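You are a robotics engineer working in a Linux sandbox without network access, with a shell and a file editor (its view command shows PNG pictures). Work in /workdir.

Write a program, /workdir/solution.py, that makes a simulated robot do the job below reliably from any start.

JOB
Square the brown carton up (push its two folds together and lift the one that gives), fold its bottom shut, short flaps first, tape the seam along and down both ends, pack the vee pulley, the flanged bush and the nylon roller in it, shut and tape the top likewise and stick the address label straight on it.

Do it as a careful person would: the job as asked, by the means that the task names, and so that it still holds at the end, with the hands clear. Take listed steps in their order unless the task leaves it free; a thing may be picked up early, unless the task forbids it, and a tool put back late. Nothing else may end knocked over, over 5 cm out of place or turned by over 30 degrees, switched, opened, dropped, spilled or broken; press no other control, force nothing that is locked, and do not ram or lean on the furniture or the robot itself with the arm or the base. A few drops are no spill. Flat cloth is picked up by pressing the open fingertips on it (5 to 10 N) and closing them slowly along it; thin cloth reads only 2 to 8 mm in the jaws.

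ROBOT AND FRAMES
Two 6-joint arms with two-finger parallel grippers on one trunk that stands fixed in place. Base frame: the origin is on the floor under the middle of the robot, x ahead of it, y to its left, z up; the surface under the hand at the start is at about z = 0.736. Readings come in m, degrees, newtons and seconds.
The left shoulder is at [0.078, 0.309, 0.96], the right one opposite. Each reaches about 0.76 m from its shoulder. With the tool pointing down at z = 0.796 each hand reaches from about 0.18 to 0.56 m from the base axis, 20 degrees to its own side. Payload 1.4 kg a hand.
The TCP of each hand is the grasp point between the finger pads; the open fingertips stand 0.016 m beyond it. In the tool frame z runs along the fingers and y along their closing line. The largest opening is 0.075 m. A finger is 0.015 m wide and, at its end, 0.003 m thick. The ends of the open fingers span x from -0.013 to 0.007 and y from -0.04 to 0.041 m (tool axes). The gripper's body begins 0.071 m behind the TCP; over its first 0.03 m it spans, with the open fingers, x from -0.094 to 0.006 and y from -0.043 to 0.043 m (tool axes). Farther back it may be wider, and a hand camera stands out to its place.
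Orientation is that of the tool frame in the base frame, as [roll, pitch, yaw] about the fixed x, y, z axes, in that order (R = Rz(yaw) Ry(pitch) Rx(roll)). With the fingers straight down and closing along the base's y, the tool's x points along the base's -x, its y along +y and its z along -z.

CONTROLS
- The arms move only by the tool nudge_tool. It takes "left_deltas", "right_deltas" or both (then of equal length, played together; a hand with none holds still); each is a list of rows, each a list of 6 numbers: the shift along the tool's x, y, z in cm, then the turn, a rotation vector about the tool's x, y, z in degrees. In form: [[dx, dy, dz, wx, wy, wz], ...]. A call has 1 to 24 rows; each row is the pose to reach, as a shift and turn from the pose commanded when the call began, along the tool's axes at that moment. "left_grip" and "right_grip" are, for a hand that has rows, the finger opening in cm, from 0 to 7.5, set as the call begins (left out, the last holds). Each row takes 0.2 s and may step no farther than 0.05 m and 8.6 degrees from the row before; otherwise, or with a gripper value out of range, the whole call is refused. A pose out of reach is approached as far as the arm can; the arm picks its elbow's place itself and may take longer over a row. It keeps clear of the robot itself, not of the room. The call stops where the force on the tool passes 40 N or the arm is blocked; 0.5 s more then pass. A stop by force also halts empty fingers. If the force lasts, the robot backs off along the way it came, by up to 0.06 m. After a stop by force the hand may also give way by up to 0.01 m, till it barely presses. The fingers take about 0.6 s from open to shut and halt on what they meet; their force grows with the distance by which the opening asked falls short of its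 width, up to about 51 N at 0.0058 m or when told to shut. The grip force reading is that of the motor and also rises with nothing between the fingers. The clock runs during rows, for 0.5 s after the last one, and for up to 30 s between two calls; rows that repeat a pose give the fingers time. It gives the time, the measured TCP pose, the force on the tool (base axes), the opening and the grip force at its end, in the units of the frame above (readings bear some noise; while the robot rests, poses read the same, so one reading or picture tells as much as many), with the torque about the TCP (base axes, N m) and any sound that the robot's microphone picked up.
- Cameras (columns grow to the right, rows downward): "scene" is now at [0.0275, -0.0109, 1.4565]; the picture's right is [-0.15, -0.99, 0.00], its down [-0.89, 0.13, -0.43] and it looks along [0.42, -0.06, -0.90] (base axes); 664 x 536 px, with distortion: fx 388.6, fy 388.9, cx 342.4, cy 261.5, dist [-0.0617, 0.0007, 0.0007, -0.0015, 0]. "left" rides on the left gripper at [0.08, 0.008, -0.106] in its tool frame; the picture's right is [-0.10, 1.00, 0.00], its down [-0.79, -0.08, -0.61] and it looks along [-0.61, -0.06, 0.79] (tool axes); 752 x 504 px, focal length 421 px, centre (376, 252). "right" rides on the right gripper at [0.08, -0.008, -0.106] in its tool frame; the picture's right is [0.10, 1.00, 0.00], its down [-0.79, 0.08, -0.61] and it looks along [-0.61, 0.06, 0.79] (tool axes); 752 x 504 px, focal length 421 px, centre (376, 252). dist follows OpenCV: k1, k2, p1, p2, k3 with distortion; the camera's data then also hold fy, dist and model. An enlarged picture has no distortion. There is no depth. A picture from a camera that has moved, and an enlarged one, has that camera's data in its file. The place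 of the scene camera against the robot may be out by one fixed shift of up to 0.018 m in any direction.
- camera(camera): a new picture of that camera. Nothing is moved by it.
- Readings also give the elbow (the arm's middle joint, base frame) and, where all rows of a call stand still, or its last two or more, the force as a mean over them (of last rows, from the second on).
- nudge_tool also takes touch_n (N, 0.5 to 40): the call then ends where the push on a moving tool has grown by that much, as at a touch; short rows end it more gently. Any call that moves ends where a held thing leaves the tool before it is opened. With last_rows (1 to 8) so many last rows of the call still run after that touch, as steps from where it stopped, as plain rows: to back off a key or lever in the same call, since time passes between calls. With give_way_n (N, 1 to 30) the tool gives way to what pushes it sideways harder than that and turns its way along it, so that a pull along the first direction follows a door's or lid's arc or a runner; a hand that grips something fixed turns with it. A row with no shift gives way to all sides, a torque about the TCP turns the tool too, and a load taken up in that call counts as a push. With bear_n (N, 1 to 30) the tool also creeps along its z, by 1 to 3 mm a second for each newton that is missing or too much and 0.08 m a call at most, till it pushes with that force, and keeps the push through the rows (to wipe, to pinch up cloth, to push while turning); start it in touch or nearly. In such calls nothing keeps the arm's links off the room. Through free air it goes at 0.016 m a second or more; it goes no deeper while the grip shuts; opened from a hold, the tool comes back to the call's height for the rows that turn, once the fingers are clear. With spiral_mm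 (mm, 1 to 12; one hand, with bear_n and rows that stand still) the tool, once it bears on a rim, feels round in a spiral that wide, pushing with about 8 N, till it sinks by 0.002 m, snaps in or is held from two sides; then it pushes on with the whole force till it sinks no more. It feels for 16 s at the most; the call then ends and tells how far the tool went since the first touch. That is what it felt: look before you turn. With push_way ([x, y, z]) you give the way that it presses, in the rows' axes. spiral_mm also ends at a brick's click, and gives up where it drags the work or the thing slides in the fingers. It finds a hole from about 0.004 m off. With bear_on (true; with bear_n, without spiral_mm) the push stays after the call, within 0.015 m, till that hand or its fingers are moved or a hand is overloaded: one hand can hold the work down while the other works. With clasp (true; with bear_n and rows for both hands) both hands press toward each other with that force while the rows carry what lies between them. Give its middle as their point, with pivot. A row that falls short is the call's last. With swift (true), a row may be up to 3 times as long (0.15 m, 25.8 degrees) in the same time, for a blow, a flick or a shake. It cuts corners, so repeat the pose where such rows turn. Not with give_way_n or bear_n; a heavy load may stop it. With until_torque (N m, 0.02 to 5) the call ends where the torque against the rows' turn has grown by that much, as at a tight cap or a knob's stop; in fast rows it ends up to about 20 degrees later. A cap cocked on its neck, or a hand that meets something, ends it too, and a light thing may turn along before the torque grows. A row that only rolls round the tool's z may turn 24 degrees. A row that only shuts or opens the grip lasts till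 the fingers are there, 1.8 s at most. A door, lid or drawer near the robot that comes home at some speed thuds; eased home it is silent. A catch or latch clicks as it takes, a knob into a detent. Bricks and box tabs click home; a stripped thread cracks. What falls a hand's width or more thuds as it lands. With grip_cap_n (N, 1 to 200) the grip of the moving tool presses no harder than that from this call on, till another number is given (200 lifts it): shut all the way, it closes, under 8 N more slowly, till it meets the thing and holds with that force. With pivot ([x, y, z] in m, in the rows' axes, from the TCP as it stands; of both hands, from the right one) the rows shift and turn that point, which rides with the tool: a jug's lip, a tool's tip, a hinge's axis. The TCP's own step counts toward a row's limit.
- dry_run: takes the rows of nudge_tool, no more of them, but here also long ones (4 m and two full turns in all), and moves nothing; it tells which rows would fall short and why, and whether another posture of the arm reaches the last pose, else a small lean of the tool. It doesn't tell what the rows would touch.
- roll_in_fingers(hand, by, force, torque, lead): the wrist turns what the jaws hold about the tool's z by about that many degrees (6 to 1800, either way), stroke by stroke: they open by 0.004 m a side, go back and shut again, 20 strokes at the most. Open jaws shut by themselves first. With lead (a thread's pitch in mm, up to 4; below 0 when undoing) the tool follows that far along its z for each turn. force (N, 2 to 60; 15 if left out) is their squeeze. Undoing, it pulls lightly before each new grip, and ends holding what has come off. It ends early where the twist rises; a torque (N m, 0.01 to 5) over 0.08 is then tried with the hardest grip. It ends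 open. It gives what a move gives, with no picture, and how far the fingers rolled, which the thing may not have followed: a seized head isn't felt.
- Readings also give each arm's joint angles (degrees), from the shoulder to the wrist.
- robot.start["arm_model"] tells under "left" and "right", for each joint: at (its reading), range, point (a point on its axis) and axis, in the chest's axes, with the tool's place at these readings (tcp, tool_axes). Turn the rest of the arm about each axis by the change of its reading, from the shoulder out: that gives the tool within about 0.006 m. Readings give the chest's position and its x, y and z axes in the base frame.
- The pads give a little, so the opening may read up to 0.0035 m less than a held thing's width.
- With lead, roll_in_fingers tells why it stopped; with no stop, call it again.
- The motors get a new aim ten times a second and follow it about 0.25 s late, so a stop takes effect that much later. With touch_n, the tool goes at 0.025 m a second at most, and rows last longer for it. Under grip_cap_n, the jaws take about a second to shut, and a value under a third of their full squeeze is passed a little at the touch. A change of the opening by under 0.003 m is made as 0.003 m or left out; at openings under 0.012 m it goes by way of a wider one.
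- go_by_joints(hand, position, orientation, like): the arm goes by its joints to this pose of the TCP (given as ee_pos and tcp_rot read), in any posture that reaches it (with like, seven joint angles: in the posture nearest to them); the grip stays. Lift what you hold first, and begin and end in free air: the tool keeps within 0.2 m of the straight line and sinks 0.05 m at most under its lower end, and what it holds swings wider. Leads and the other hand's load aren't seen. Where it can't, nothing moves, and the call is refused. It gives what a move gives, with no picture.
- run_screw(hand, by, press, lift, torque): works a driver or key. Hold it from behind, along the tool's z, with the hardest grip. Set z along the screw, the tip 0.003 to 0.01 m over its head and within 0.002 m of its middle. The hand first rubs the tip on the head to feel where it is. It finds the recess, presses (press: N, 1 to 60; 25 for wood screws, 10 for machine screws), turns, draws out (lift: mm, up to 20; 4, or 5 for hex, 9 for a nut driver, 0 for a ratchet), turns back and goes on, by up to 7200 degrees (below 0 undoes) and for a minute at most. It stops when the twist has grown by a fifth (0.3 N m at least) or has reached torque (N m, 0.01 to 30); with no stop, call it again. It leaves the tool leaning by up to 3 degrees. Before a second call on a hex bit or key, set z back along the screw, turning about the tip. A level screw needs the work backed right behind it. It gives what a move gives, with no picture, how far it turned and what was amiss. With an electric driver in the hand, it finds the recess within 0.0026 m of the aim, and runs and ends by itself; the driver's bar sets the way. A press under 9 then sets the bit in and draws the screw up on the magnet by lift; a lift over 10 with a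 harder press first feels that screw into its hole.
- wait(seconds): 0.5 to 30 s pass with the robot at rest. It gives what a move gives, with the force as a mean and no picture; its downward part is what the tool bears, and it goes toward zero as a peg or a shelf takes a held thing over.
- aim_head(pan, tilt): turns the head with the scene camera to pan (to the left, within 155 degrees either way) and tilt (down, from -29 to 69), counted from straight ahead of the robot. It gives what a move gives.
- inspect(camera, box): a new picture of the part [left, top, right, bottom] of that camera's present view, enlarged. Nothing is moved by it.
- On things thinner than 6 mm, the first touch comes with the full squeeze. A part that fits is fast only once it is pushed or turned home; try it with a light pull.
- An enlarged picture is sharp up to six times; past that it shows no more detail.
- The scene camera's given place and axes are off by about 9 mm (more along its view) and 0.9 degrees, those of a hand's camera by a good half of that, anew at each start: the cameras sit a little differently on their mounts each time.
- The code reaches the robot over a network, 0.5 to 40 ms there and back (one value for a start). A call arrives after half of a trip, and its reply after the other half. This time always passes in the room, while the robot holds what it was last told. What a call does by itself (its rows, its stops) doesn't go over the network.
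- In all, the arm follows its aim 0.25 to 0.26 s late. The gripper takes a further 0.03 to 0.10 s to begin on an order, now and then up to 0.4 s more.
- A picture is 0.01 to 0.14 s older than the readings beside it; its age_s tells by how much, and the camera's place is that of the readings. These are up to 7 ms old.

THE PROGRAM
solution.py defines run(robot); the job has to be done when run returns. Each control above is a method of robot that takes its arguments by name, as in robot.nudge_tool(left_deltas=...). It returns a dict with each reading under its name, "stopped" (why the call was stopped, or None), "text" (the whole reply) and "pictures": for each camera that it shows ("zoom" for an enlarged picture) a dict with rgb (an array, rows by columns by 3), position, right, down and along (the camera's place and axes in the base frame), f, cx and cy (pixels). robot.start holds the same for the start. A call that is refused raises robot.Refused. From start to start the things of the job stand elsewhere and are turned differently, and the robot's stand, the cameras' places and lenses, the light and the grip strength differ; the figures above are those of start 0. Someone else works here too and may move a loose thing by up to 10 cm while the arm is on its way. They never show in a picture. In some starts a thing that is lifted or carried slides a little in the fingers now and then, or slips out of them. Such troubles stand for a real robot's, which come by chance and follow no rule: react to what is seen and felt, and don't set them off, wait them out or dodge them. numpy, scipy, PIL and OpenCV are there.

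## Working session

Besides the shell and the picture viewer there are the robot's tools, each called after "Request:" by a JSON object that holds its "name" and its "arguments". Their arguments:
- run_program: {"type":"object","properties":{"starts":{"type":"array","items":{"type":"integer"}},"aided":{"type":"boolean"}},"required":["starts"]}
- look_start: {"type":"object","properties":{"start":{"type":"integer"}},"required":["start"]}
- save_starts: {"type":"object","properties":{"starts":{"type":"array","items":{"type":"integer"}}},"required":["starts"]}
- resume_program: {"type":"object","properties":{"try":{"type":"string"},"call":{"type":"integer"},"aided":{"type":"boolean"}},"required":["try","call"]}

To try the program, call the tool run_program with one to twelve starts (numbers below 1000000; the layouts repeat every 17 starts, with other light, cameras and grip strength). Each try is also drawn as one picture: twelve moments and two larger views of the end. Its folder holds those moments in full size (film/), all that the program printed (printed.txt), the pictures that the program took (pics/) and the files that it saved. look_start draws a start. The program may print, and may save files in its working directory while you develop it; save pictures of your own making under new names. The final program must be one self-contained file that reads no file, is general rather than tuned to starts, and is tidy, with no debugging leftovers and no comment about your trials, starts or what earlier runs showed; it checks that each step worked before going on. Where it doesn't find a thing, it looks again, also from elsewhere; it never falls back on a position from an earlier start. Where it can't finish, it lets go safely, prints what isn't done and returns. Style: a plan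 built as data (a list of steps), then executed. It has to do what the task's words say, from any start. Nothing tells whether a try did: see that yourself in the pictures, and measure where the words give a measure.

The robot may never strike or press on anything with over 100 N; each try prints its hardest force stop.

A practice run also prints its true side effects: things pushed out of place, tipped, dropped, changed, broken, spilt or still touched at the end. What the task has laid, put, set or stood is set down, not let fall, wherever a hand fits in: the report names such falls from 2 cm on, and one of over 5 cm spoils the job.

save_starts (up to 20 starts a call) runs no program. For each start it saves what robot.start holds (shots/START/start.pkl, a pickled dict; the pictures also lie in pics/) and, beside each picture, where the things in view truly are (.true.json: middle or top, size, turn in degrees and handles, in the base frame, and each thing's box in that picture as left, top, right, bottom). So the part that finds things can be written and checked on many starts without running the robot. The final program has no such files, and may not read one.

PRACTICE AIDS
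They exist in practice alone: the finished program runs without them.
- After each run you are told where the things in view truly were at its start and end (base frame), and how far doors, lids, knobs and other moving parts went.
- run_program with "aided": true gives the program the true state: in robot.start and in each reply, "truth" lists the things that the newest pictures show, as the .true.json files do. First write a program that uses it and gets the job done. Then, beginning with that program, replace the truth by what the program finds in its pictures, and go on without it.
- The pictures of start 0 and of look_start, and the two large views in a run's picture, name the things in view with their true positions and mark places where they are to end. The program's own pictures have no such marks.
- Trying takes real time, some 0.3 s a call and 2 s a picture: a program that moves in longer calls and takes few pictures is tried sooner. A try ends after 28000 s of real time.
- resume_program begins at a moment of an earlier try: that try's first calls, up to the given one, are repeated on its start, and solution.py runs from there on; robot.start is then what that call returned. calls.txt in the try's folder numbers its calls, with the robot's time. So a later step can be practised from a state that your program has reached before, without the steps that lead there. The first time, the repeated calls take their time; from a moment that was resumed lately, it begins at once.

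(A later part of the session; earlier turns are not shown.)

```bash
cd /workdir; cat src/job.py src/plan.py; cat dev/build.py; ls dev; cat dev/t_look.py
```

```text
# ---------------------------------------------------------------- what the robot knows


class Job:
    """The robot, and the things on the table as they were last seen.

    `flat` and `upright` are the carton as it is to lie for squaring and to stand for all that follows.
    """

    PARKED = {"left": np.array([-25.0, -10, 100, 60, 90, 0]), "right": np.array([-50.0, -10, 100, 60, 90, 0])}

    def __init__(self, robot):
        self.robot, self.rig = robot, Rig(robot)
        self.eyes = Eyes(self.rig)
        self.table, self.edge, self.drawings, self.things = 0.74, None, [], {}
        self.flat = self.upright = self.gun_home = None

    @property
    def carton(self):
        return self.things["carton"]

    @carton.setter
    def carton(self, carton):
        self.things["carton"] = carton

    def room(self, *but, sunk=0.0):
        """Boxes for the table, the robot's stand, the neighbour's bench and all things but those named or held."""
        fixed = [block([-1, -2, 0], [2, 2, self.table - sunk]), block([-0.2, -0.43, 0], [0.173, 0.43, 0.91]),
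                 block([0, 0.38, 0], [2, 2, self.table + 0.07]), block([0.6, 0.38, 0], [2, 2, self.table + 0.3])]
        but += tuple(hand.holds for hand in self.rig.hands)
        return fixed + [b for name, thing in self.things.items() if name not in but for b in thing.boxes()]

    def inset(self, point):
        """How far a point lies inside the table's edge."""
        return cv2.pointPolygonTest(self.edge, (float(point[0]), float(point[1])), True)

    def park(self, *hands):
        away = {h: self.PARKED[h.name] for h in hands or self.rig.hands if np.abs(h.q - self.PARKED[h.name]).max() > 5}
        if away:
            self.rig.travel(away, self.room())

    def approach(self, ways, gap=None):
        """Bring the hands through free air to where their ways begin."""
        self.rig.travel({hand: way[0] for hand, way in ways.items()}, self.room(), None if gap is None else dict.fromkeys(ways, gap))

    def show(self, hand, point, offset):
        """Aim a hand's camera at a point, from about that offset."""
        place, axes = self.eyes.mounts[hand]
        self.approach({hand: self.rig.plan(hand, [Goal(point + offset, [(axes[:, 2], -unit(offset), 1.0)], local=place)], self.room(), margin=0.03)})

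    def back_off(self):
        """Ease off, let go of whatever is not being carried, put down what is, and clear the table."""
        rig = self.rig
        free = [hand for hand in rig.hands if not hand.holds or hand.gap < 0.01]
        for hand in free:
            hand.carry()
        low = [hand for hand in rig.hands if hand.place()[2] < self.table + 0.27]
        if low:
            rig.follow({hand: rig.shifted(hand, 0 * UP) for hand in low}, step=0.015)
            rig.play({hand: [hand.aim] for hand in low}, {hand: min(OPEN, hand.gap + 0.02) for hand in free})
            out = {hand: -0.05 * hand.arm.fk(hand.q)[1][:, 2] * (hand in free) for hand in low}
            rig.follow({hand: rig.shifted(hand, out[hand] + 0.01 * UP, out[hand] + 0.08 * UP) for hand in low}, step=0.015)
        self.park(*free)
        for hand in rig.hands:
            if hand.holds:
                hand.lay_down()
        self.park()
        for hand in rig.hands:
            rig.settle(hand)

    def let_go(self, hands, gap=OPEN, rise=0.06):
        self.rig.play({hand: [hand.aim] for hand in hands}, dict.fromkeys(hands, gap))
        self.rig.follow({hand: self.rig.shifted(hand, 0.02 * UP, rise * UP) for hand in hands}, step=0.02)

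    def accept(self, name, fit, thing, least=0.6):
        """Take a thing's new place if the picture bears it out."""
        agreement, shown = fit.agreement(thing)
        fit_note(self, name, fit, thing, agreement, shown)  #D
        if agreement < least or shown < 0.25:
            raise Failed(f"the {name} is not to be seen")
        self.things[name] = thing
        return thing

    def see_carton(self, *guesses, skew=True, flaps=()):
        """Find the carton near one of the guesses, with its skew and the angles of its half shut long flaps and of those named."""
        guesses = guesses or [self.carton]
        flaps = list(flaps) + [side for side in (FRONT, BACK) if 15 < guesses[0].flaps[side] < 70]
        view, colours, arms = self.eyes.sight(guesses[0].centre, 0.62)
        drawn = grown(view.outline(self.drawings), 5) & colours.brown
        fit = Fit((view, solid(colours.brown) & ~drawn, (colours.wood | ~arms) & ~drawn & (colours.light > -0.8)))

        def near(guess):
            def changed(x):
                moved = guess.moved(x[:3]).but(skew=max(Carton.FLAT, guess.skew + x[3]))
                return moved.folded(dict(zip(flaps, guess.flaps[flaps] + x[4:]))).resting(self.table)
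            return fit.best(changed, [0.015, 0.015, 5, 8 * (skew and guess.flaps[::2].max() < 90)] + [10] * len(flaps))

        found = max(map(near, guesses), key=fit.score)
        if fit.agreement(found)[0] < 0.88:
            shifts = np.linspace(-0.1, 0.1, 7)
            strewn = [guess.moved([x, y, yaw]) for guess in guesses for x in shifts for y in shifts for yaw in range(-30, 31, 15)]
            found = max([found, *map(near, sorted(strewn, key=fit.score)[-4:])], key=fit.score)
        return self.accept("carton", fit, found, 0.75)

    def see_gun(self, hand=None):
        """Find the gun by its red hub and handle."""
        middle = self.things["gun"].foot if "gun" in self.things else None
        view, colours, arms = self.eyes.sight(middle, 0.55, hand)
        chart = Chart(self.table + 0.045, 0.002, y=(0.25, -0.85))
        reds = [oblong(rim) for rim in chart.patches(grown(view.sample(chart.points, colours.red.astype(np.uint8)), 1))[:2]]
        if len(reds) < 2:
            raise Failed("the gun is not to be seen")
        hub, handle = (red[0] for red in sorted(reds, key=lambda red: red[2] / (red[3] + 1e-6)))
        axes = turn(UP, azimuth(hub - handle) - 12.5)
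        guess = Gun((hub - axes @ Gun.ROLL) * [1, 1, 0] + self.table * UP, axes)
        fit = Fit((view, colours.red | colours.orange, colours.wood | ~arms))
        return self.accept("gun", fit, fit.best(guess.moved, [0.008, 0.008, 4]))

    def see_label(self):
        """Find the label as a white sheet with the dark feeder round its far end."""
        middle = self.things["label"].at(Label.HEIGHT * UP) if "label" in self.things else None
        view, colours, arms = self.eyes.sight(middle, 0.35)
        shown = ~arms & ~grown(view.outline(self.things["leaflet"].hulls()), 6)
        chart = Chart(self.table + Label.HEIGHT, 0.004, (0.8, 0.3), (0.3, -0.7))
        white, dark = (view.sample(chart.points, (mask & shown).astype(np.float32)) for mask in (colours.white, colours.light < -0.4))
        middle = chart.point(cv2.minMaxLoc(blur(white, 5) * blur(dark, 11))[3]) - Label.HEIGHT * UP
        fit = Fit((view, solid(colours.white & shown), shown))
        found = [fit.best(Label(middle, turn(UP, yaw)).moved, [0.01, 0.01, 10]) for yaw in (-40, 0, 40)]
        return self.accept("label", fit, max(found, key=fit.score))

    def see_part(self, name, hand=None):
        """Find a part: from the hand or the head where it was, or else anywhere on the table."""
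        known = [(self.things[name].foot, 0.03 if hand else 0.14)] if name in self.things else []
        for near, reach in known + [(np.array([0.47, y, self.table]), 0.28) for y in (0.05, -0.45) if not hand]:
            view, colours, _ = self.eyes.sight(near, 2.3 * reach, hand)
            part, score = PARTS[name].spotted(view, colours, near, reach)
            rival = max(other.spotted(view, colours, part.foot, 0.01)[1] for other in PARTS.values() if other is not PARTS[name])
            fit_note(self, name, None, part, score, rival)  #D
            if score > max(rival - 0.1, 0.4 if hand else 0.5):
                self.things[name] = part
                return part
        raise Failed(f"the {name} is not to be seen")
# ---------------------------------------------------------------- the plan

ATTEMPTS = 3
PLAN = [
    ("learn where cameras and fingers are", calibrate),
    ("find the things", find_things),
    ("make room for the carton", make_room),
    ("push the carton's folds together and lift one", open_up),
    ("bend the carton open", bend_open),
    ("stand it bottom up", stand_up),
    ("set it square", set_square),
    ("lay the tape gun ready", ready_gun),
    ("fold the bottom's short flaps", fold_shorts),
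    ("fold the bottom's first long flap", crease_long, FRONT),
    ("fold the bottom's second long flap", crease_long, BACK),
    ("tape the bottom", tape_seam),
    ("tip the carton on its end", tip_over, 0),
    ("tip it on its bottom", tip_over, -1),
    ("open the top wide", spread_flap),
    ("pack the vee pulley", pack, "vee pulley", 0.068),
    ("pack the flanged bush", pack, "flanged bush", 0.012),
    ("pack the nylon roller", pack, "nylon roller", -0.044),
    ("fold the top's short flaps", fold_shorts),
    ("fold the top's first long flap", crease_long, FRONT),
    ("fold the top's second long flap", crease_long, BACK),
    ("tape the top", tape_seam),
    ("put the tape gun back", return_gun),
    ("stick the label on", stick_label),
    ("make sure that the label is straight", check_label),
]


def attempt(job, action, *details):
    """Do something; gives what went wrong, if anything did."""
    try:
        action(job, *details)
    except (Failed, job.robot.Refused) as trouble:
        fail_note(job, trouble)  #D
        return trouble
    return None


def run(robot):
    robot, job, first = begin(robot)  #D
    job = Job(robot)  #F
    for index, (what, *step) in enumerate(PLAN):
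        if index < first: continue  #D
        if step_note(job, index, what): return  #D
        for _ in range(ATTEMPTS):
            trouble = attempt(job, *step)
            if trouble is None:
                break
            if attempt(job, Job.back_off):
                attempt(job, Job.back_off)
        else:
            print(f"Could not {what}: {trouble}.")  #D
            print(f"Could not {what}: {trouble}. Also not done: {', '.join(later[0] for later in PLAN[index + 1:]) or 'nothing'}.")  #F
            return
    step_note(job, len(PLAN), "end")  #D
#!/usr/bin/env python3
"""build.py [final] [RUN_START:STEP] [NAME=VALUE ...] [+extra]  -> solution.py"""
import sys, pickle, glob, re, os
ORDER = "kin motion cam eyes things job survey flat flaps tape turn pack label plan".split()
def source(final=False):
    src = "\n\n".join(open(f"/workdir/src/{f}.py").read() for f in ORDER if os.path.exists(f"/workdir/src/{f}.py"))
    if final:
        return "".join(l.replace("  #F", "") for l in src.splitlines(True) if not l.rstrip().endswith("#D"))
    src = "".join(l for l in src.splitlines(True) if not l.rstrip().endswith("#F"))
    return src + "\n\n" + open("/workdir/dev/debug.py").read()
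if __name__ == "__main__":
    src = source("final" in sys.argv)
    for a in sys.argv[1:]:
        if "=" in a: src += a + "\n"
        elif a[0] == "+": src += open(f"/workdir/dev/{a[1:]}.py").read()
        elif ":" in a:
            r, k = a.split(":"); n, _, s = r.partition("_")
            run = sorted(glob.glob(f"/workdir/runs/{int(n):03d}_start{s or '*'}"))[0]
            call, state = pickle.load(open(run + "/states.pkl", "rb"))[int(k)]
            src += f'RESUME = {k}, {call}, "{state.hex()}"\n'
            print("resume", os.path.basename(run), "call", call)
    open("/workdir/solution.py", "w").write(src)
    exec(compile(src, "solution.py", "exec"), {})
aid.py
build.py
cam.py
debug.py
devtools.py
dry.py
dry_extra.py
ed.py
fake.py
flaps.py
grain.py
gun.py
kin.py
lay.py
mk.py
model.py
motion.py
off.py
old
pack.py
say.sh
space.py
sum.sh
t_look.py
t_open.py
t_place.py
t_tips.py
tile.py
turnover.py
x6.py
def t_look(job):
    c, L = job.see_carton(), job.rig.left
    for off in ([-0.12, 0.02, 0.07], [-0.05, 0.13, 0.06]):
        try:
            job.show(L, c.centre - Carton.LONG / 2 * c.u + 0.03 * UP, c.axes @ off); job.eyes.sight(hand=L)
        except Failed as e: say(e)
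PLAN[RESUME[0]] = ("t", t_look); UNTIL = RESUME[0] + 1
```

```bash
cd /workdir; sed -n 1,182p src/things.py; cat dev/debug.py 2>/dev/null | head -80
```

```text
# ---------------------------------------------------------------- the things

FRONT, RIGHT, BACK, LEFT = range(4)


class Carton:
    """The carton's place and state.

    Its axes run along the seam (u), across it (w) and toward the end that is
    being worked on (n). `skew` is the angle between the front and the left
    wall. `flaps` holds the angles of the four flaps at that end and of the
    four at the other: 0 is open, 90 shut.
    """

    LONG, SHORT, TALL, FLAP, BOARD = 0.21, 0.15, 0.096, 0.075, 0.0035
    FLAT = 2.0

    def __init__(self, centre, axes, skew=90.0, flaps=np.zeros(8)):
        self.centre, self.axes, self.skew, self.flaps = np.array(centre, float), axes, skew, np.array(flaps, float)
        self.u, self.w, self.n = axes.T
        self.rim = self.centre + self.TALL / 2 * self.n
        self.across = self.u * cos(skew) + self.w * sin(skew)

    def but(self, **changes):
        return Carton(**{"centre": self.centre, "axes": self.axes, "skew": self.skew, "flaps": self.flaps, **changes})

    def moved(self, change):
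        """The carton shifted along x and y and turned about the upright."""
        return self.but(centre=self.centre + [*change[:2], 0], axes=turn(UP, change[2]) @ self.axes)

    def skewed(self, skew):
        """The carton at another skew, with its front wall where it is."""
        return self.but(centre=self.centre + self.fold(-1) - self.but(skew=skew).fold(-1), skew=skew)

    def folded(self, angles):
        """The carton with the flaps that are named at these angles."""
        return self.but(flaps=[angles.get(index, angle) for index, angle in enumerate(self.flaps)])

    def other_end(self):
        """The same carton, described from its other end."""
        return self.but(axes=self.axes * [-1, 1, -1], skew=180 - self.skew, flaps=self.flaps[[4, 7, 6, 5, 0, 3, 2, 1]])

    def resting(self, height):
        return self.but(centre=self.centre + (height - np.vstack(self.hulls())[:, 2].min()) * UP)

    def wall(self, side):
        """A wall's middle, its inward normal and half its length."""
        sign = 1 if side in (FRONT, LEFT) else -1
        if side in (FRONT, BACK):
            span, inward, length = self.SHORT * self.across, self.w, self.LONG
        else:
            span, inward, length = self.LONG * self.u, cross(self.across, self.n), self.SHORT
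        return self.centre - sign * (span + self.BOARD * inward) / 2, sign * inward, length / 2

    def fold(self, sign):
        """The middle of the left (-1) or right (1) of the two edges along which the carton folds flat."""
        return self.centre + sign * (self.LONG * self.u + self.SHORT * self.across) / 2

    def flap(self, index, angle=None):
        """The middle of a flap's crease and the flap's axes: to its free edge, to its inside, along the crease."""
        middle, inward, _ = self.wall(index % 4)
        out = self.n if index < 4 else -self.n
        angle = self.flaps[index] if angle is None else angle
        axes = [out * cos(angle) + inward * sin(angle), inward * cos(angle) - out * sin(angle), cross(out, inward)]
        return middle + out * (self.TALL / 2 - 0.004 * (index % 2)), np.transpose(axes)

    def boxes(self):
        out = []
        for side in range(4):
            middle, _, half = self.wall(side)
            out.append(box(middle, self.flap(side, 0)[1], [self.TALL / 2, self.BOARD / 2, half]))
            for hinge, axes in (self.flap(side), self.flap(side + 4)):
                out.append(box(hinge + self.FLAP / 2 * axes[:, 0], axes, [self.FLAP / 2, self.BOARD / 2, half]))
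        return out

    def hulls(self):
        panels = [corners(*panel) for panel in self.boxes()]
        return [np.vstack(panels[::3])] + panels[1::3] + panels[2::3]


class Thing:
    """A rigid thing with its own origin and axes. Where it stands on the table, its origin lies on the table."""

    def __init__(self, foot, axes=np.eye(3)):
        self.foot, self.axes = np.array(foot, float), axes

    def at(self, points):
        return self.foot + np.asarray(points) @ self.axes.T

    def placed(self, foot, axes=np.eye(3)):
        thing = copy.copy(self)
        thing.foot, thing.axes = np.array(foot, float), axes
        return thing

    def moved(self, change):
        """The thing shifted along x and y and, if there is a third number, turned by it."""
        return self.placed(self.foot + [*change[:2], 0], turn(UP, sum(change[2:])) @ self.axes)


class Leaflet(Thing):
    """The leaflet on its stand; x runs back from the middle of its lower edge."""

    def hulls(self):
        return [self.at([[x, y, z] for x, z in ((0, 0), (0.15, 0.265)) for y in (-0.21, 0.21)])]

    def boxes(self):
        board = box(self.at([0.075, 0, 0.132]), self.axes @ turn(EY, 29.5), [0.004, 0.21, 0.155])
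        return [board, box(self.at([0.15, 0, 0.08]), self.axes, [0.05, 0.21, 0.08])]


class Label(Thing):
    """The address label on its feeder; x runs from the label's free end into the feeder."""

    LENGTH, WIDTH, HEIGHT = 0.1, 0.062, 0.075

    def sheet(self):
        return box(self.at(self.HEIGHT * UP), self.axes, [self.LENGTH / 2, self.WIDTH / 2, 0])

    def feeder(self):
        return box(self.at([0.033, 0, self.HEIGHT / 2]), self.axes, [0.059, 0.06, self.HEIGHT / 2])

    def hulls(self):
        return [corners(*self.sheet())]

    def boxes(self):
        return [self.sheet(), self.feeder()]


class Part(Thing):
    """One of the things to pack: a stack of (radius, top), the radius of its bore and its colour.

    It is gripped `hold` above its foot by a hand that leans back by `lean`, as its place in the carton asks.
    """

    PADS = np.array([-0.003, 0, 0.006])

    def __init__(self, stack, bore, colour, hold, lean):
        super().__init__(np.zeros(3))
        self.stack, self.colour, self.hold, self.lean = stack, colour, hold, lean
        self.radius, self.height = stack[0][0], stack[-1][1]
        body = next((radius, top) for radius, top in stack if top > hold)
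        self.width, self.circles = 2 * body[0], [body, (bore, self.height)]

    def hulls(self):
        return [self.at(drum(0, radius, top)) for radius, top in self.stack]

    def boxes(self):
        return [box(self.at(self.height / 2 * UP), self.axes, [0.3 * self.radius, 0.3 * self.radius, 0], 0.7 * self.radius)]

    def spotted(self, view, colours, near, reach):
        """The likeliest place of the part within reach of a point that is level with its foot, and how likely it is, up to 1."""
        chart = Chart(near[2], 0.001, *(near[:2, None] + [reach + 0.03, -reach - 0.03]))
        circles = [roundness(view.sample(chart.points + top * UP, colours.light), radius / chart.step) for radius, top in self.circles]
        coloured = blur(view.sample(chart.points + self.height * UP, getattr(colours, self.colour).astype(np.float32)), 10)
        _, score, _, at = cv2.minMaxLoc((np.mean(circles, axis=0) + np.min(circles, axis=0)) / 2 * np.minimum(3 * coloured, 1))
        return self.placed(chart.point(at)), score


PARTS = {
    "vee pulley": Part([(0.027, 0.018), (0.013, 0.028)], 0.0055, "grey", 0.014, 45),
    "flanged bush": Part([(0.023, 0.005), (0.016, 0.03)], 0.011, "brown", 0.021, 12),
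    "nylon roller": Part([(0.022, 0.032)], 0.007, "grey", 0.021, 8),
}


class Gun(Thing):
    """The tape gun as it lies on its side; x runs to its nose."""

    GRIP = np.array([-0.05, -0.018, 0.023])
    ROLL = np.array([0.033, 0.010, 0.029])
    ROLLER = np.array([0.141, -0.050, 0.029])
    MASS = np.array([0.021, -0.005, 0.027])
    WEIGHT, ROLLER_RADIUS, HANDLE = 4.3, 0.012, 0.022
    BALLS = [(point, 0.032) for point in ROLL + 0.026 * RING[::4]] + [((x, -0.018, 0.029), 0.019) for x in (-0.08, -0.11, -0.14)]
    BALLS += [(ROLLER, 0.03), ((ROLL + 2 * ROLLER) / 3, 0.03)]

    def hulls(self):
        handle = corners([-0.093, -0.018, 0.029], np.eye(3), [0.06, self.HANDLE / 2, 0.016])
        return [self.at(handle), self.at(drum(self.ROLL - 0.024 * UP, 0.052, 0.048))]

    def boxes(self):
        return [ball(self.at(point), radius) for point, radius in self.BALLS]
import pickle, json, time, sys
np.set_printoptions(precision=3, suppress=True, linewidth=170)
STD = set("stopped text clock truth pictures".split()) | {"chest position", "chest axes", "head pan, tilt"} | {
    f"{h}_{k}" for h in ("left", "right") for k in ("ee_pos", "tcp_rot", "ft_force", "wrist_torque", "finger_gap", "gripper_force", "joint angles", "elbow")}
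LOG = []
def say(*a):
    LOG.append(f"{SPY.n if SPY else 0} " + " ".join(str(x) for x in a))
    if globals().get("LOUD"): print(LOG[-1])
SPY = None
class Spy:
    def __init__(self, robot, base=0):
        global SPY
        SPY = self
        self._r, self.log, self.Refused, self.n = robot, [], robot.Refused, base
        self.start = dict(robot.start); self.truth, self.fresh, self.states, self.clock = {}, {}, {}, 0
        self._take(self.start)
    def _take(self, r):
        self.clock = r.get("clock", self.clock)
        if r.get("truth"):
            self.fresh = {t["name"]: t for t in r["truth"]}; self.truth.update(self.fresh)
    def __getattr__(self, name):
        if name.startswith("__"): raise AttributeError(name)
        def call(**kw):
            self.n += 1
            r = getattr(self._r, name)(**kw)
            self._take(r)
            for cam, pic in r.get("pictures", {}).items():
                if name in ("camera", "inspect") and not globals().get("DRY"):
                    stem = f"p{self.n:04d}_{kw['camera'][0]}{'z' if cam == 'zoom' else ''}"
                    cv2.imwrite(stem + ".png", np.asarray(pic["rgb"])[..., ::-1], [cv2.IMWRITE_PNG_COMPRESSION, 1])
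                    json.dump({k: np.asarray(v).tolist() for k, v in pic.items() if k != "rgb"}, open(stem + ".json", "w"))
            self.log.append((self.n, name, kw, {k: v for k, v in r.items() if k not in ("pictures", "text")}))
            extra = {k: v for k, v in r.items() if k not in STD and "joints allow" not in k and "stops so" not in k and "mean force" not in k and "stopped in" not in k}
            if name not in ("inspect", "camera") and (extra or r["stopped"]):
                say(f"! {name} stopped={str(r['stopped'])[:90]} {extra}"[:260])
            return r
        return call
    def save(self):
        pickle.dump(self.log, open("log.pkl", "wb")); pickle.dump(self.states, open("states.pkl", "wb")); open("say.txt", "w").write("\n".join(LOG) + "\n")

def freeze(o, memo):
    if isinstance(o, Spy): return ("@robot",)
    if isinstance(o, dict): return ("@dict", [(freeze(k, memo), freeze(v, memo)) for k, v in o.items()])
    if isinstance(o, (list, tuple, set)): return ("@" + type(o).__name__, [freeze(v, memo) for v in o])
    if type(o).__name__ in globals() and hasattr(o, "__dict__"):
        if id(o) in memo: return ("@ref", id(o))
        memo.add(id(o)); d = dict(o.__dict__)
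        if "rgb" in d: d["rgb"] = d["rgb"].shape
        return ("@obj", id(o), type(o).__name__, freeze(d, memo))
    return ("@raw", o)
def thaw(f, memo):
    k = f[0]
    if k == "@robot": return SPY
    if k == "@dict": return {thaw(a, memo): thaw(b, memo) for a, b in f[1]}
    if k in ("@list", "@tuple", "@set"): return {"@list": list, "@tuple": tuple, "@set": set}[k](thaw(v, memo) for v in f[1])
    if k == "@ref": return memo[f[1]]
    if k == "@obj":
        o = memo[f[1]] = globals()[f[2]].__new__(globals()[f[2]]); o.__dict__.update(thaw(f[3], memo))
        if f[2] == "Part": o.__dict__.update({k: v for p in PARTS.values() if p.radius == o.radius for k, v in p.__dict__.items() if k not in ("foot", "axes")})
        if "rgb" in o.__dict__: o.rgb = np.zeros(o.rgb, np.uint8)
        return o
    return f[1]
def step_note(job, index, what):
    SPY.states[index] = (SPY.n, pickle.dumps(freeze(job, set()))); say(f"== {index} {what} t={SPY.clock:.0f}"); SPY.save()
    return index == globals().get("UNTIL")
def begin(robot):
    if "RESUME" not in globals():
        robot = Spy(robot); return robot, Job(robot), 0
    robot = Spy(robot, RESUME[1]); job = thaw(pickle.loads(bytes.fromhex(RESUME[2])), {})
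    if not globals().get("DRY"): job.rig.note(robot.start)
    for k, v in globals().get("FRESH", {}).items(): job.__dict__.setdefault(k, v)
    return robot, job, RESUME[0]
def fail_note(job, trouble):
    import traceback
    if not globals().get("DRY") and "carton" in job.things: st(job, "at failure"); job.eyes.look(job.carton.centre, 0.9)
    say("FAILED", trouble, "<-", " ".join(f.name for f in traceback.extract_tb(trouble.__traceback__)[1:])); SPY.save()
_run = run
def run(robot):
    try:
        _run(robot)
```

```bash
cd /workdir; sed -n 80,200p dev/debug.py; cat dev/lay.py; cat dev/tile.py; ls my | head -80; ls runs | tail -30
```

```text
        _run(robot)
        if not globals().get("DRY"): SPY.camera(camera="scene"); robot.aim_head(pan=-150, tilt=-20)
    finally: SPY.save()

def true_carton(like):
    T = {n[13:]: t for n, t in SPY.fresh.items() if n.startswith("brown carton")}
    old = {n[13:]: t for n, t in SPY.truth.items() if n.startswith("brown carton")}
    th = [t["now"] if "back" not in n else 180 - t["now"] for n, t in list(T.items()) + list(old.items()) if "wall" in n]
    if not th: return None
    th = th[0]; model, names, P = Carton(np.zeros(3), np.eye(3), th), ["front", "right", "back", "left"], []
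    for n, t in T.items():
        w = (n or "front wall").split()
        if w[-1] == "wall": P.append((model.wall(names.index(w[0]))[0], t["centre"]))
        if w[-1] == "flap": P.append((model.flap(names.index(w[0]) + 4 * (w[1] == "top"))[0], t["pivot"]))
        if n == "inside": P.append((model.wall(0)[0] + [0, 0.0765, 0.042], t["top"]))
    if len(P) < 3 or np.linalg.svd(np.diff([p[0] for p in P], axis=0))[1][1] < 0.02: return None
    A, B = (np.array(x) for x in zip(*P))
    axes = Rot.align_vectors(B - B.mean(0), A - A.mean(0))[0].as_matrix(); centre = B.mean(0) - axes @ A.mean(0)
    sides = ["front", "right", "back", "left"]; ends = ["bottom", "top"]
    if axes[:, 2] @ like.n < 0:
        axes = axes * [1, -1, -1]; th = 180 - th; sides = ["back", "right", "front", "left"]; ends = ends[::-1]
    if axes[:, 0] @ like.u < 0:
        axes = axes * [-1, -1, 1]; sides = sides[2:] + sides[:2]
    return Carton(centre, axes, th, [old.get(f"{s} {e} flap", {"now": 0})["now"] for e in ends for s in sides])
def brief(c):
    return f"{c.centre.round(3)} az={azimuth(c.u if abs(c.u[2]) < 0.7 else cross(c.w, UP)):.0f} nz={np.degrees(np.arccos(np.clip(c.n[2], -1, 1))):.0f} th={c.skew:.0f} {c.flaps[:4].round().astype(int)}"
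def mm(v): return (1000 * np.asarray(v)).round().astype(int)
def st(job, tag, pic=False, size=0.5):
    c = true_carton(job.carton); L, R = job.rig.hands
    lag = lambda h: mm(job.carton.axes.T @ (h.arm.fk(h.aim)[0] - h.arm.fk(h.q)[0]))
    say(tag, c and brief(c), f"gaps {L.gap*1000:.0f} {R.gap*1000:.0f} lag", lag(L), lag(R))
    if pic and globals().get("PICS"):
        job.eyes.picture(pic) if isinstance(pic, str) else job.eyes.look((c or job.carton).centre + 0.03 * UP, size)
TRUE_NAMES = {"gun": "red tape gun", "label": "address label"}
def fit_note(job, name, fit, thing, agreement, shown):
    s = f"see {name} a={agreement:.2f} s={shown:.2f} "
    if name == "carton":
        c = true_carton(thing); s += brief(thing)
        if c: s += f" err {mm(thing.centre - c.centre)} {np.degrees(rotvec(thing.axes @ c.axes.T))[2]:.1f} th {thing.skew - c.skew:.0f} fl {(thing.flaps - c.flaps)[:4].round().astype(int)}"
    else:
        t = SPY.fresh.get(TRUE_NAMES.get(name, name)); s += f"{thing.foot.round(3)} {azimuth(thing.axes[:, 0]):.0f}"
        if t: s += f" err {mm((thing.at([0.0965 * (name == 'leaflet'), 0, 0]) - t['centre'])[:2])} {wrap(azimuth(thing.axes[:, 0]) - t['yaw'], 90) * (name not in PARTS):.1f}"
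    say(s)
    if fit and not globals().get("DRY"):
        for i, (view, like, unlike) in enumerate(fit.evidence):
            im = view.rgb.copy(); m = view.outline(thing.hulls()) > 0
            im[(like == 0) & (unlike == 0), 2] = 160; im[(like > 0) & ~grown(like, -1)] = 0, 255, 0; im[m & ~grown(m, -1)] = 255, 0, 0
            cv2.imwrite(f"p{SPY.n:04d}_fit{i}.jpg", im[..., ::-1])
def plan_note(hand, planner, Q, miss, depth):
    off = max([np.degrees(np.arccos(np.clip(hand.arm.fk(q)[1] @ a @ b, -1, 1))) for q, g in zip(Q, planner.goals) for a, b, _ in g.along] + [0])
    if miss > 0.003 or depth > -0.003 or off > 20:
        f = sys._getframe(2)
        while f.f_code.co_name.startswith("<"): f = f.f_back
        if f.f_code.co_name in ("facing", "clasp_ways", "label_way") and "clasp" not in [f.f_back.f_code.co_name]: return
        say(f"plan {hand.name} in {f.f_code.co_name}: miss {1000*miss:.0f} depth {1000*depth:.0f} off {off:.0f}")
def calib_note(eyes, x, r, ties):
    t = SPY.truth.get("address label")
    say("calib ties", len(ties), "med", np.median(np.abs(r)).round(2), "tips", r[67:75].round(1), "max", np.abs(x).max().round(1), "table err", t and mm(0.74 + 0.007 * x[6] - t["centre"][2] + 0.075))
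def gun_note(job, tag, camera, pic=False):
    g, R, c = SPY.fresh.get("red tape gun") or SPY.fresh.get("tape gun"), job.rig.right, job.carton
    t = true_carton(c); s = f"gun {tag} gap {R.gap*1000:.1f} roller {mm(c.axes.T @ (R.place(in_hand(Gun.ROLLER)) - c.rim))}"
    if g and t: s += f" true-FK {mm(t.axes.T @ (g['centre'] - t.centre) - c.axes.T @ (R.place(in_hand(0.029 * UP, camera)) - c.centre))} {brief(t)}"
    if g: p, M = R.arm.fk(R.q); s += f" slip {mm((g['centre'] - p) @ M - in_hand(0.029 * UP, camera))}"
    say(s)
    if pic: job.eyes.picture("right")
def part_note(job, name):
    t, c = SPY.fresh.get(name), true_carton(job.carton)
    if t: say(name, t["centre"], "tilt", t["tilt"], c and mm(c.axes.T @ (t["centre"] - c.centre)))
def label_note(job):
    t, c, k = SPY.fresh.get("address label"), job.carton, SPY.fresh.get("brown carton")
    if t and k: say("LABEL", mm(c.axes.T @ (np.array(t["centre"]) - k["centre"] - 0.0765 * c.w)), round(wrap(t["yaw"] - k["yaw"], 90), 1), t.get("tilt"))
import sys, json, glob, pickle
sys.path.insert(0, "/workdir/dev")
import build
exec(compile(build.source(), "src", "exec"))
def layout(s):
    T = {}
    for f in sorted(glob.glob(f"/workdir/shots/{s}/**/*.true.json", recursive=True)):
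        d = json.load(open(f)); d = d if isinstance(d, list) else d.get("things", d)
        T.update({t["name"]: t for t in d})
    return T
import os
from PIL import Image
os.path.exists("/workdir/my/a.png") and os.remove("/workdir/my/a.png")
def rundir(r):
    n, _, s = str(r).partition("_")
    return sorted(glob.glob(f"/workdir/runs/{int(n):03d}_start{s or '*'}"))[0]
def state(r, k): return thaw(pickle.loads(pickle.load(open(rundir(r) + "/states.pkl", "rb"))[k][1]), {})
def logof(r): return pickle.load(open(rundir(r) + "/log.pkl", "rb"))
def pic(r, n):
    f = glob.glob(rundir(r) + f"/p{n:04d}_*.png")[0]
    d = json.load(open(f[:-3] + "json")); d["rgb"] = np.array(Image.open(f).convert("RGB")); return d
def save(im, name="a"): Image.fromarray(im).save(f"/workdir/my/{name}.png")
class Replay:
    """Serves one saved picture and the readings before it."""
    Refused = Exception
    def __init__(self, r, n):
        self.r = [x for k, _, _, x in logof(r) if k == n - 1][0]; self.start = self.r; self.p = pic(r, n); self.t = [x for k, _, _, x in logof(r) if k == n][0]
    def wait(self, **k): return self.r
    def camera(self, camera, **k): return {**self.t, "pictures": {camera: self.p, "zoom": self.p}}
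    inspect = camera
def replay(job, r, n):
    global DRY, LOUD
    DRY = LOUD = True; job.robot = job.rig.robot = job.eyes.robot = Spy(Replay(r, n), n - 2); return job
#!/usr/bin/env python3
"""tile.py RUN[_START] cols scale [f] [call numbers or a-b ...] -> my/a.png ; f = fit pictures"""
import sys,glob,os
from PIL import Image,ImageDraw
os.path.exists("/workdir/my/a.png") and os.remove("/workdir/my/a.png")
n,_,st=sys.argv[1].partition('_')
n=max(int(x.split('_')[0]) for x in os.listdir('/workdir/runs')) if n=='last' else int(n)
run=sorted(glob.glob(f'/workdir/runs/{n:03d}_start{st or "*"}'))[0]
cols=int(sys.argv[2]);sc=float(sys.argv[3]); args=[a for a in sys.argv[4:] if a!='f']
num=lambda f:int(os.path.basename(f)[1:5])
fs={num(f):f for f in glob.glob(run+'/p[0-9]*.png')}
if 'f' in sys.argv: fs.update({num(f):f for f in glob.glob(run+'/p[0-9]*fit0.jpg')})
sel=[fs[k] for a in args or ['0-9999'] for k in sorted(fs) if int(a.split('-')[0])<=k<=int(a.split('-')[-1])]
ims=[Image.open(f) for f in sel]
w=int(max(i.size[0] for i in ims)*sc);h=int(max(i.size[1] for i in ims)*sc)
W=Image.new('RGB',(w*min(cols,len(ims)),h*((len(ims)+cols-1)//cols)))
for j,(f,im) in enumerate(zip(sel,ims)):
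    im=im.resize((int(im.size[0]*sc),int(im.size[1]*sc)),Image.LANCZOS)
    d=ImageDraw.Draw(im);d.rectangle([0,0,62,12],fill='black');d.text((1,0),os.path.basename(f)[:-4],fill='yellow')
    W.paste(im,((j%cols)*w,(j//cols)*h))
W.save('/workdir/my/a.png');print(run,len(sel),W.size)
a.png
b.png
sheet0.png
sheet1.png
sheet2.png
053_start6
054_start0
054_start1
054_start2
054_start3
055_start1
056_start1
057_start1
058_start1
059_start1
060_start1
061_start1
062_start1
063_start1
064_start0
064_start2
064_start3
064_start4
064_start5
064_start6
065_start0
066_start0
067_start0
068_start10
068_start11
068_start12
068_start7
068_start8
068_start9
069_start10
```

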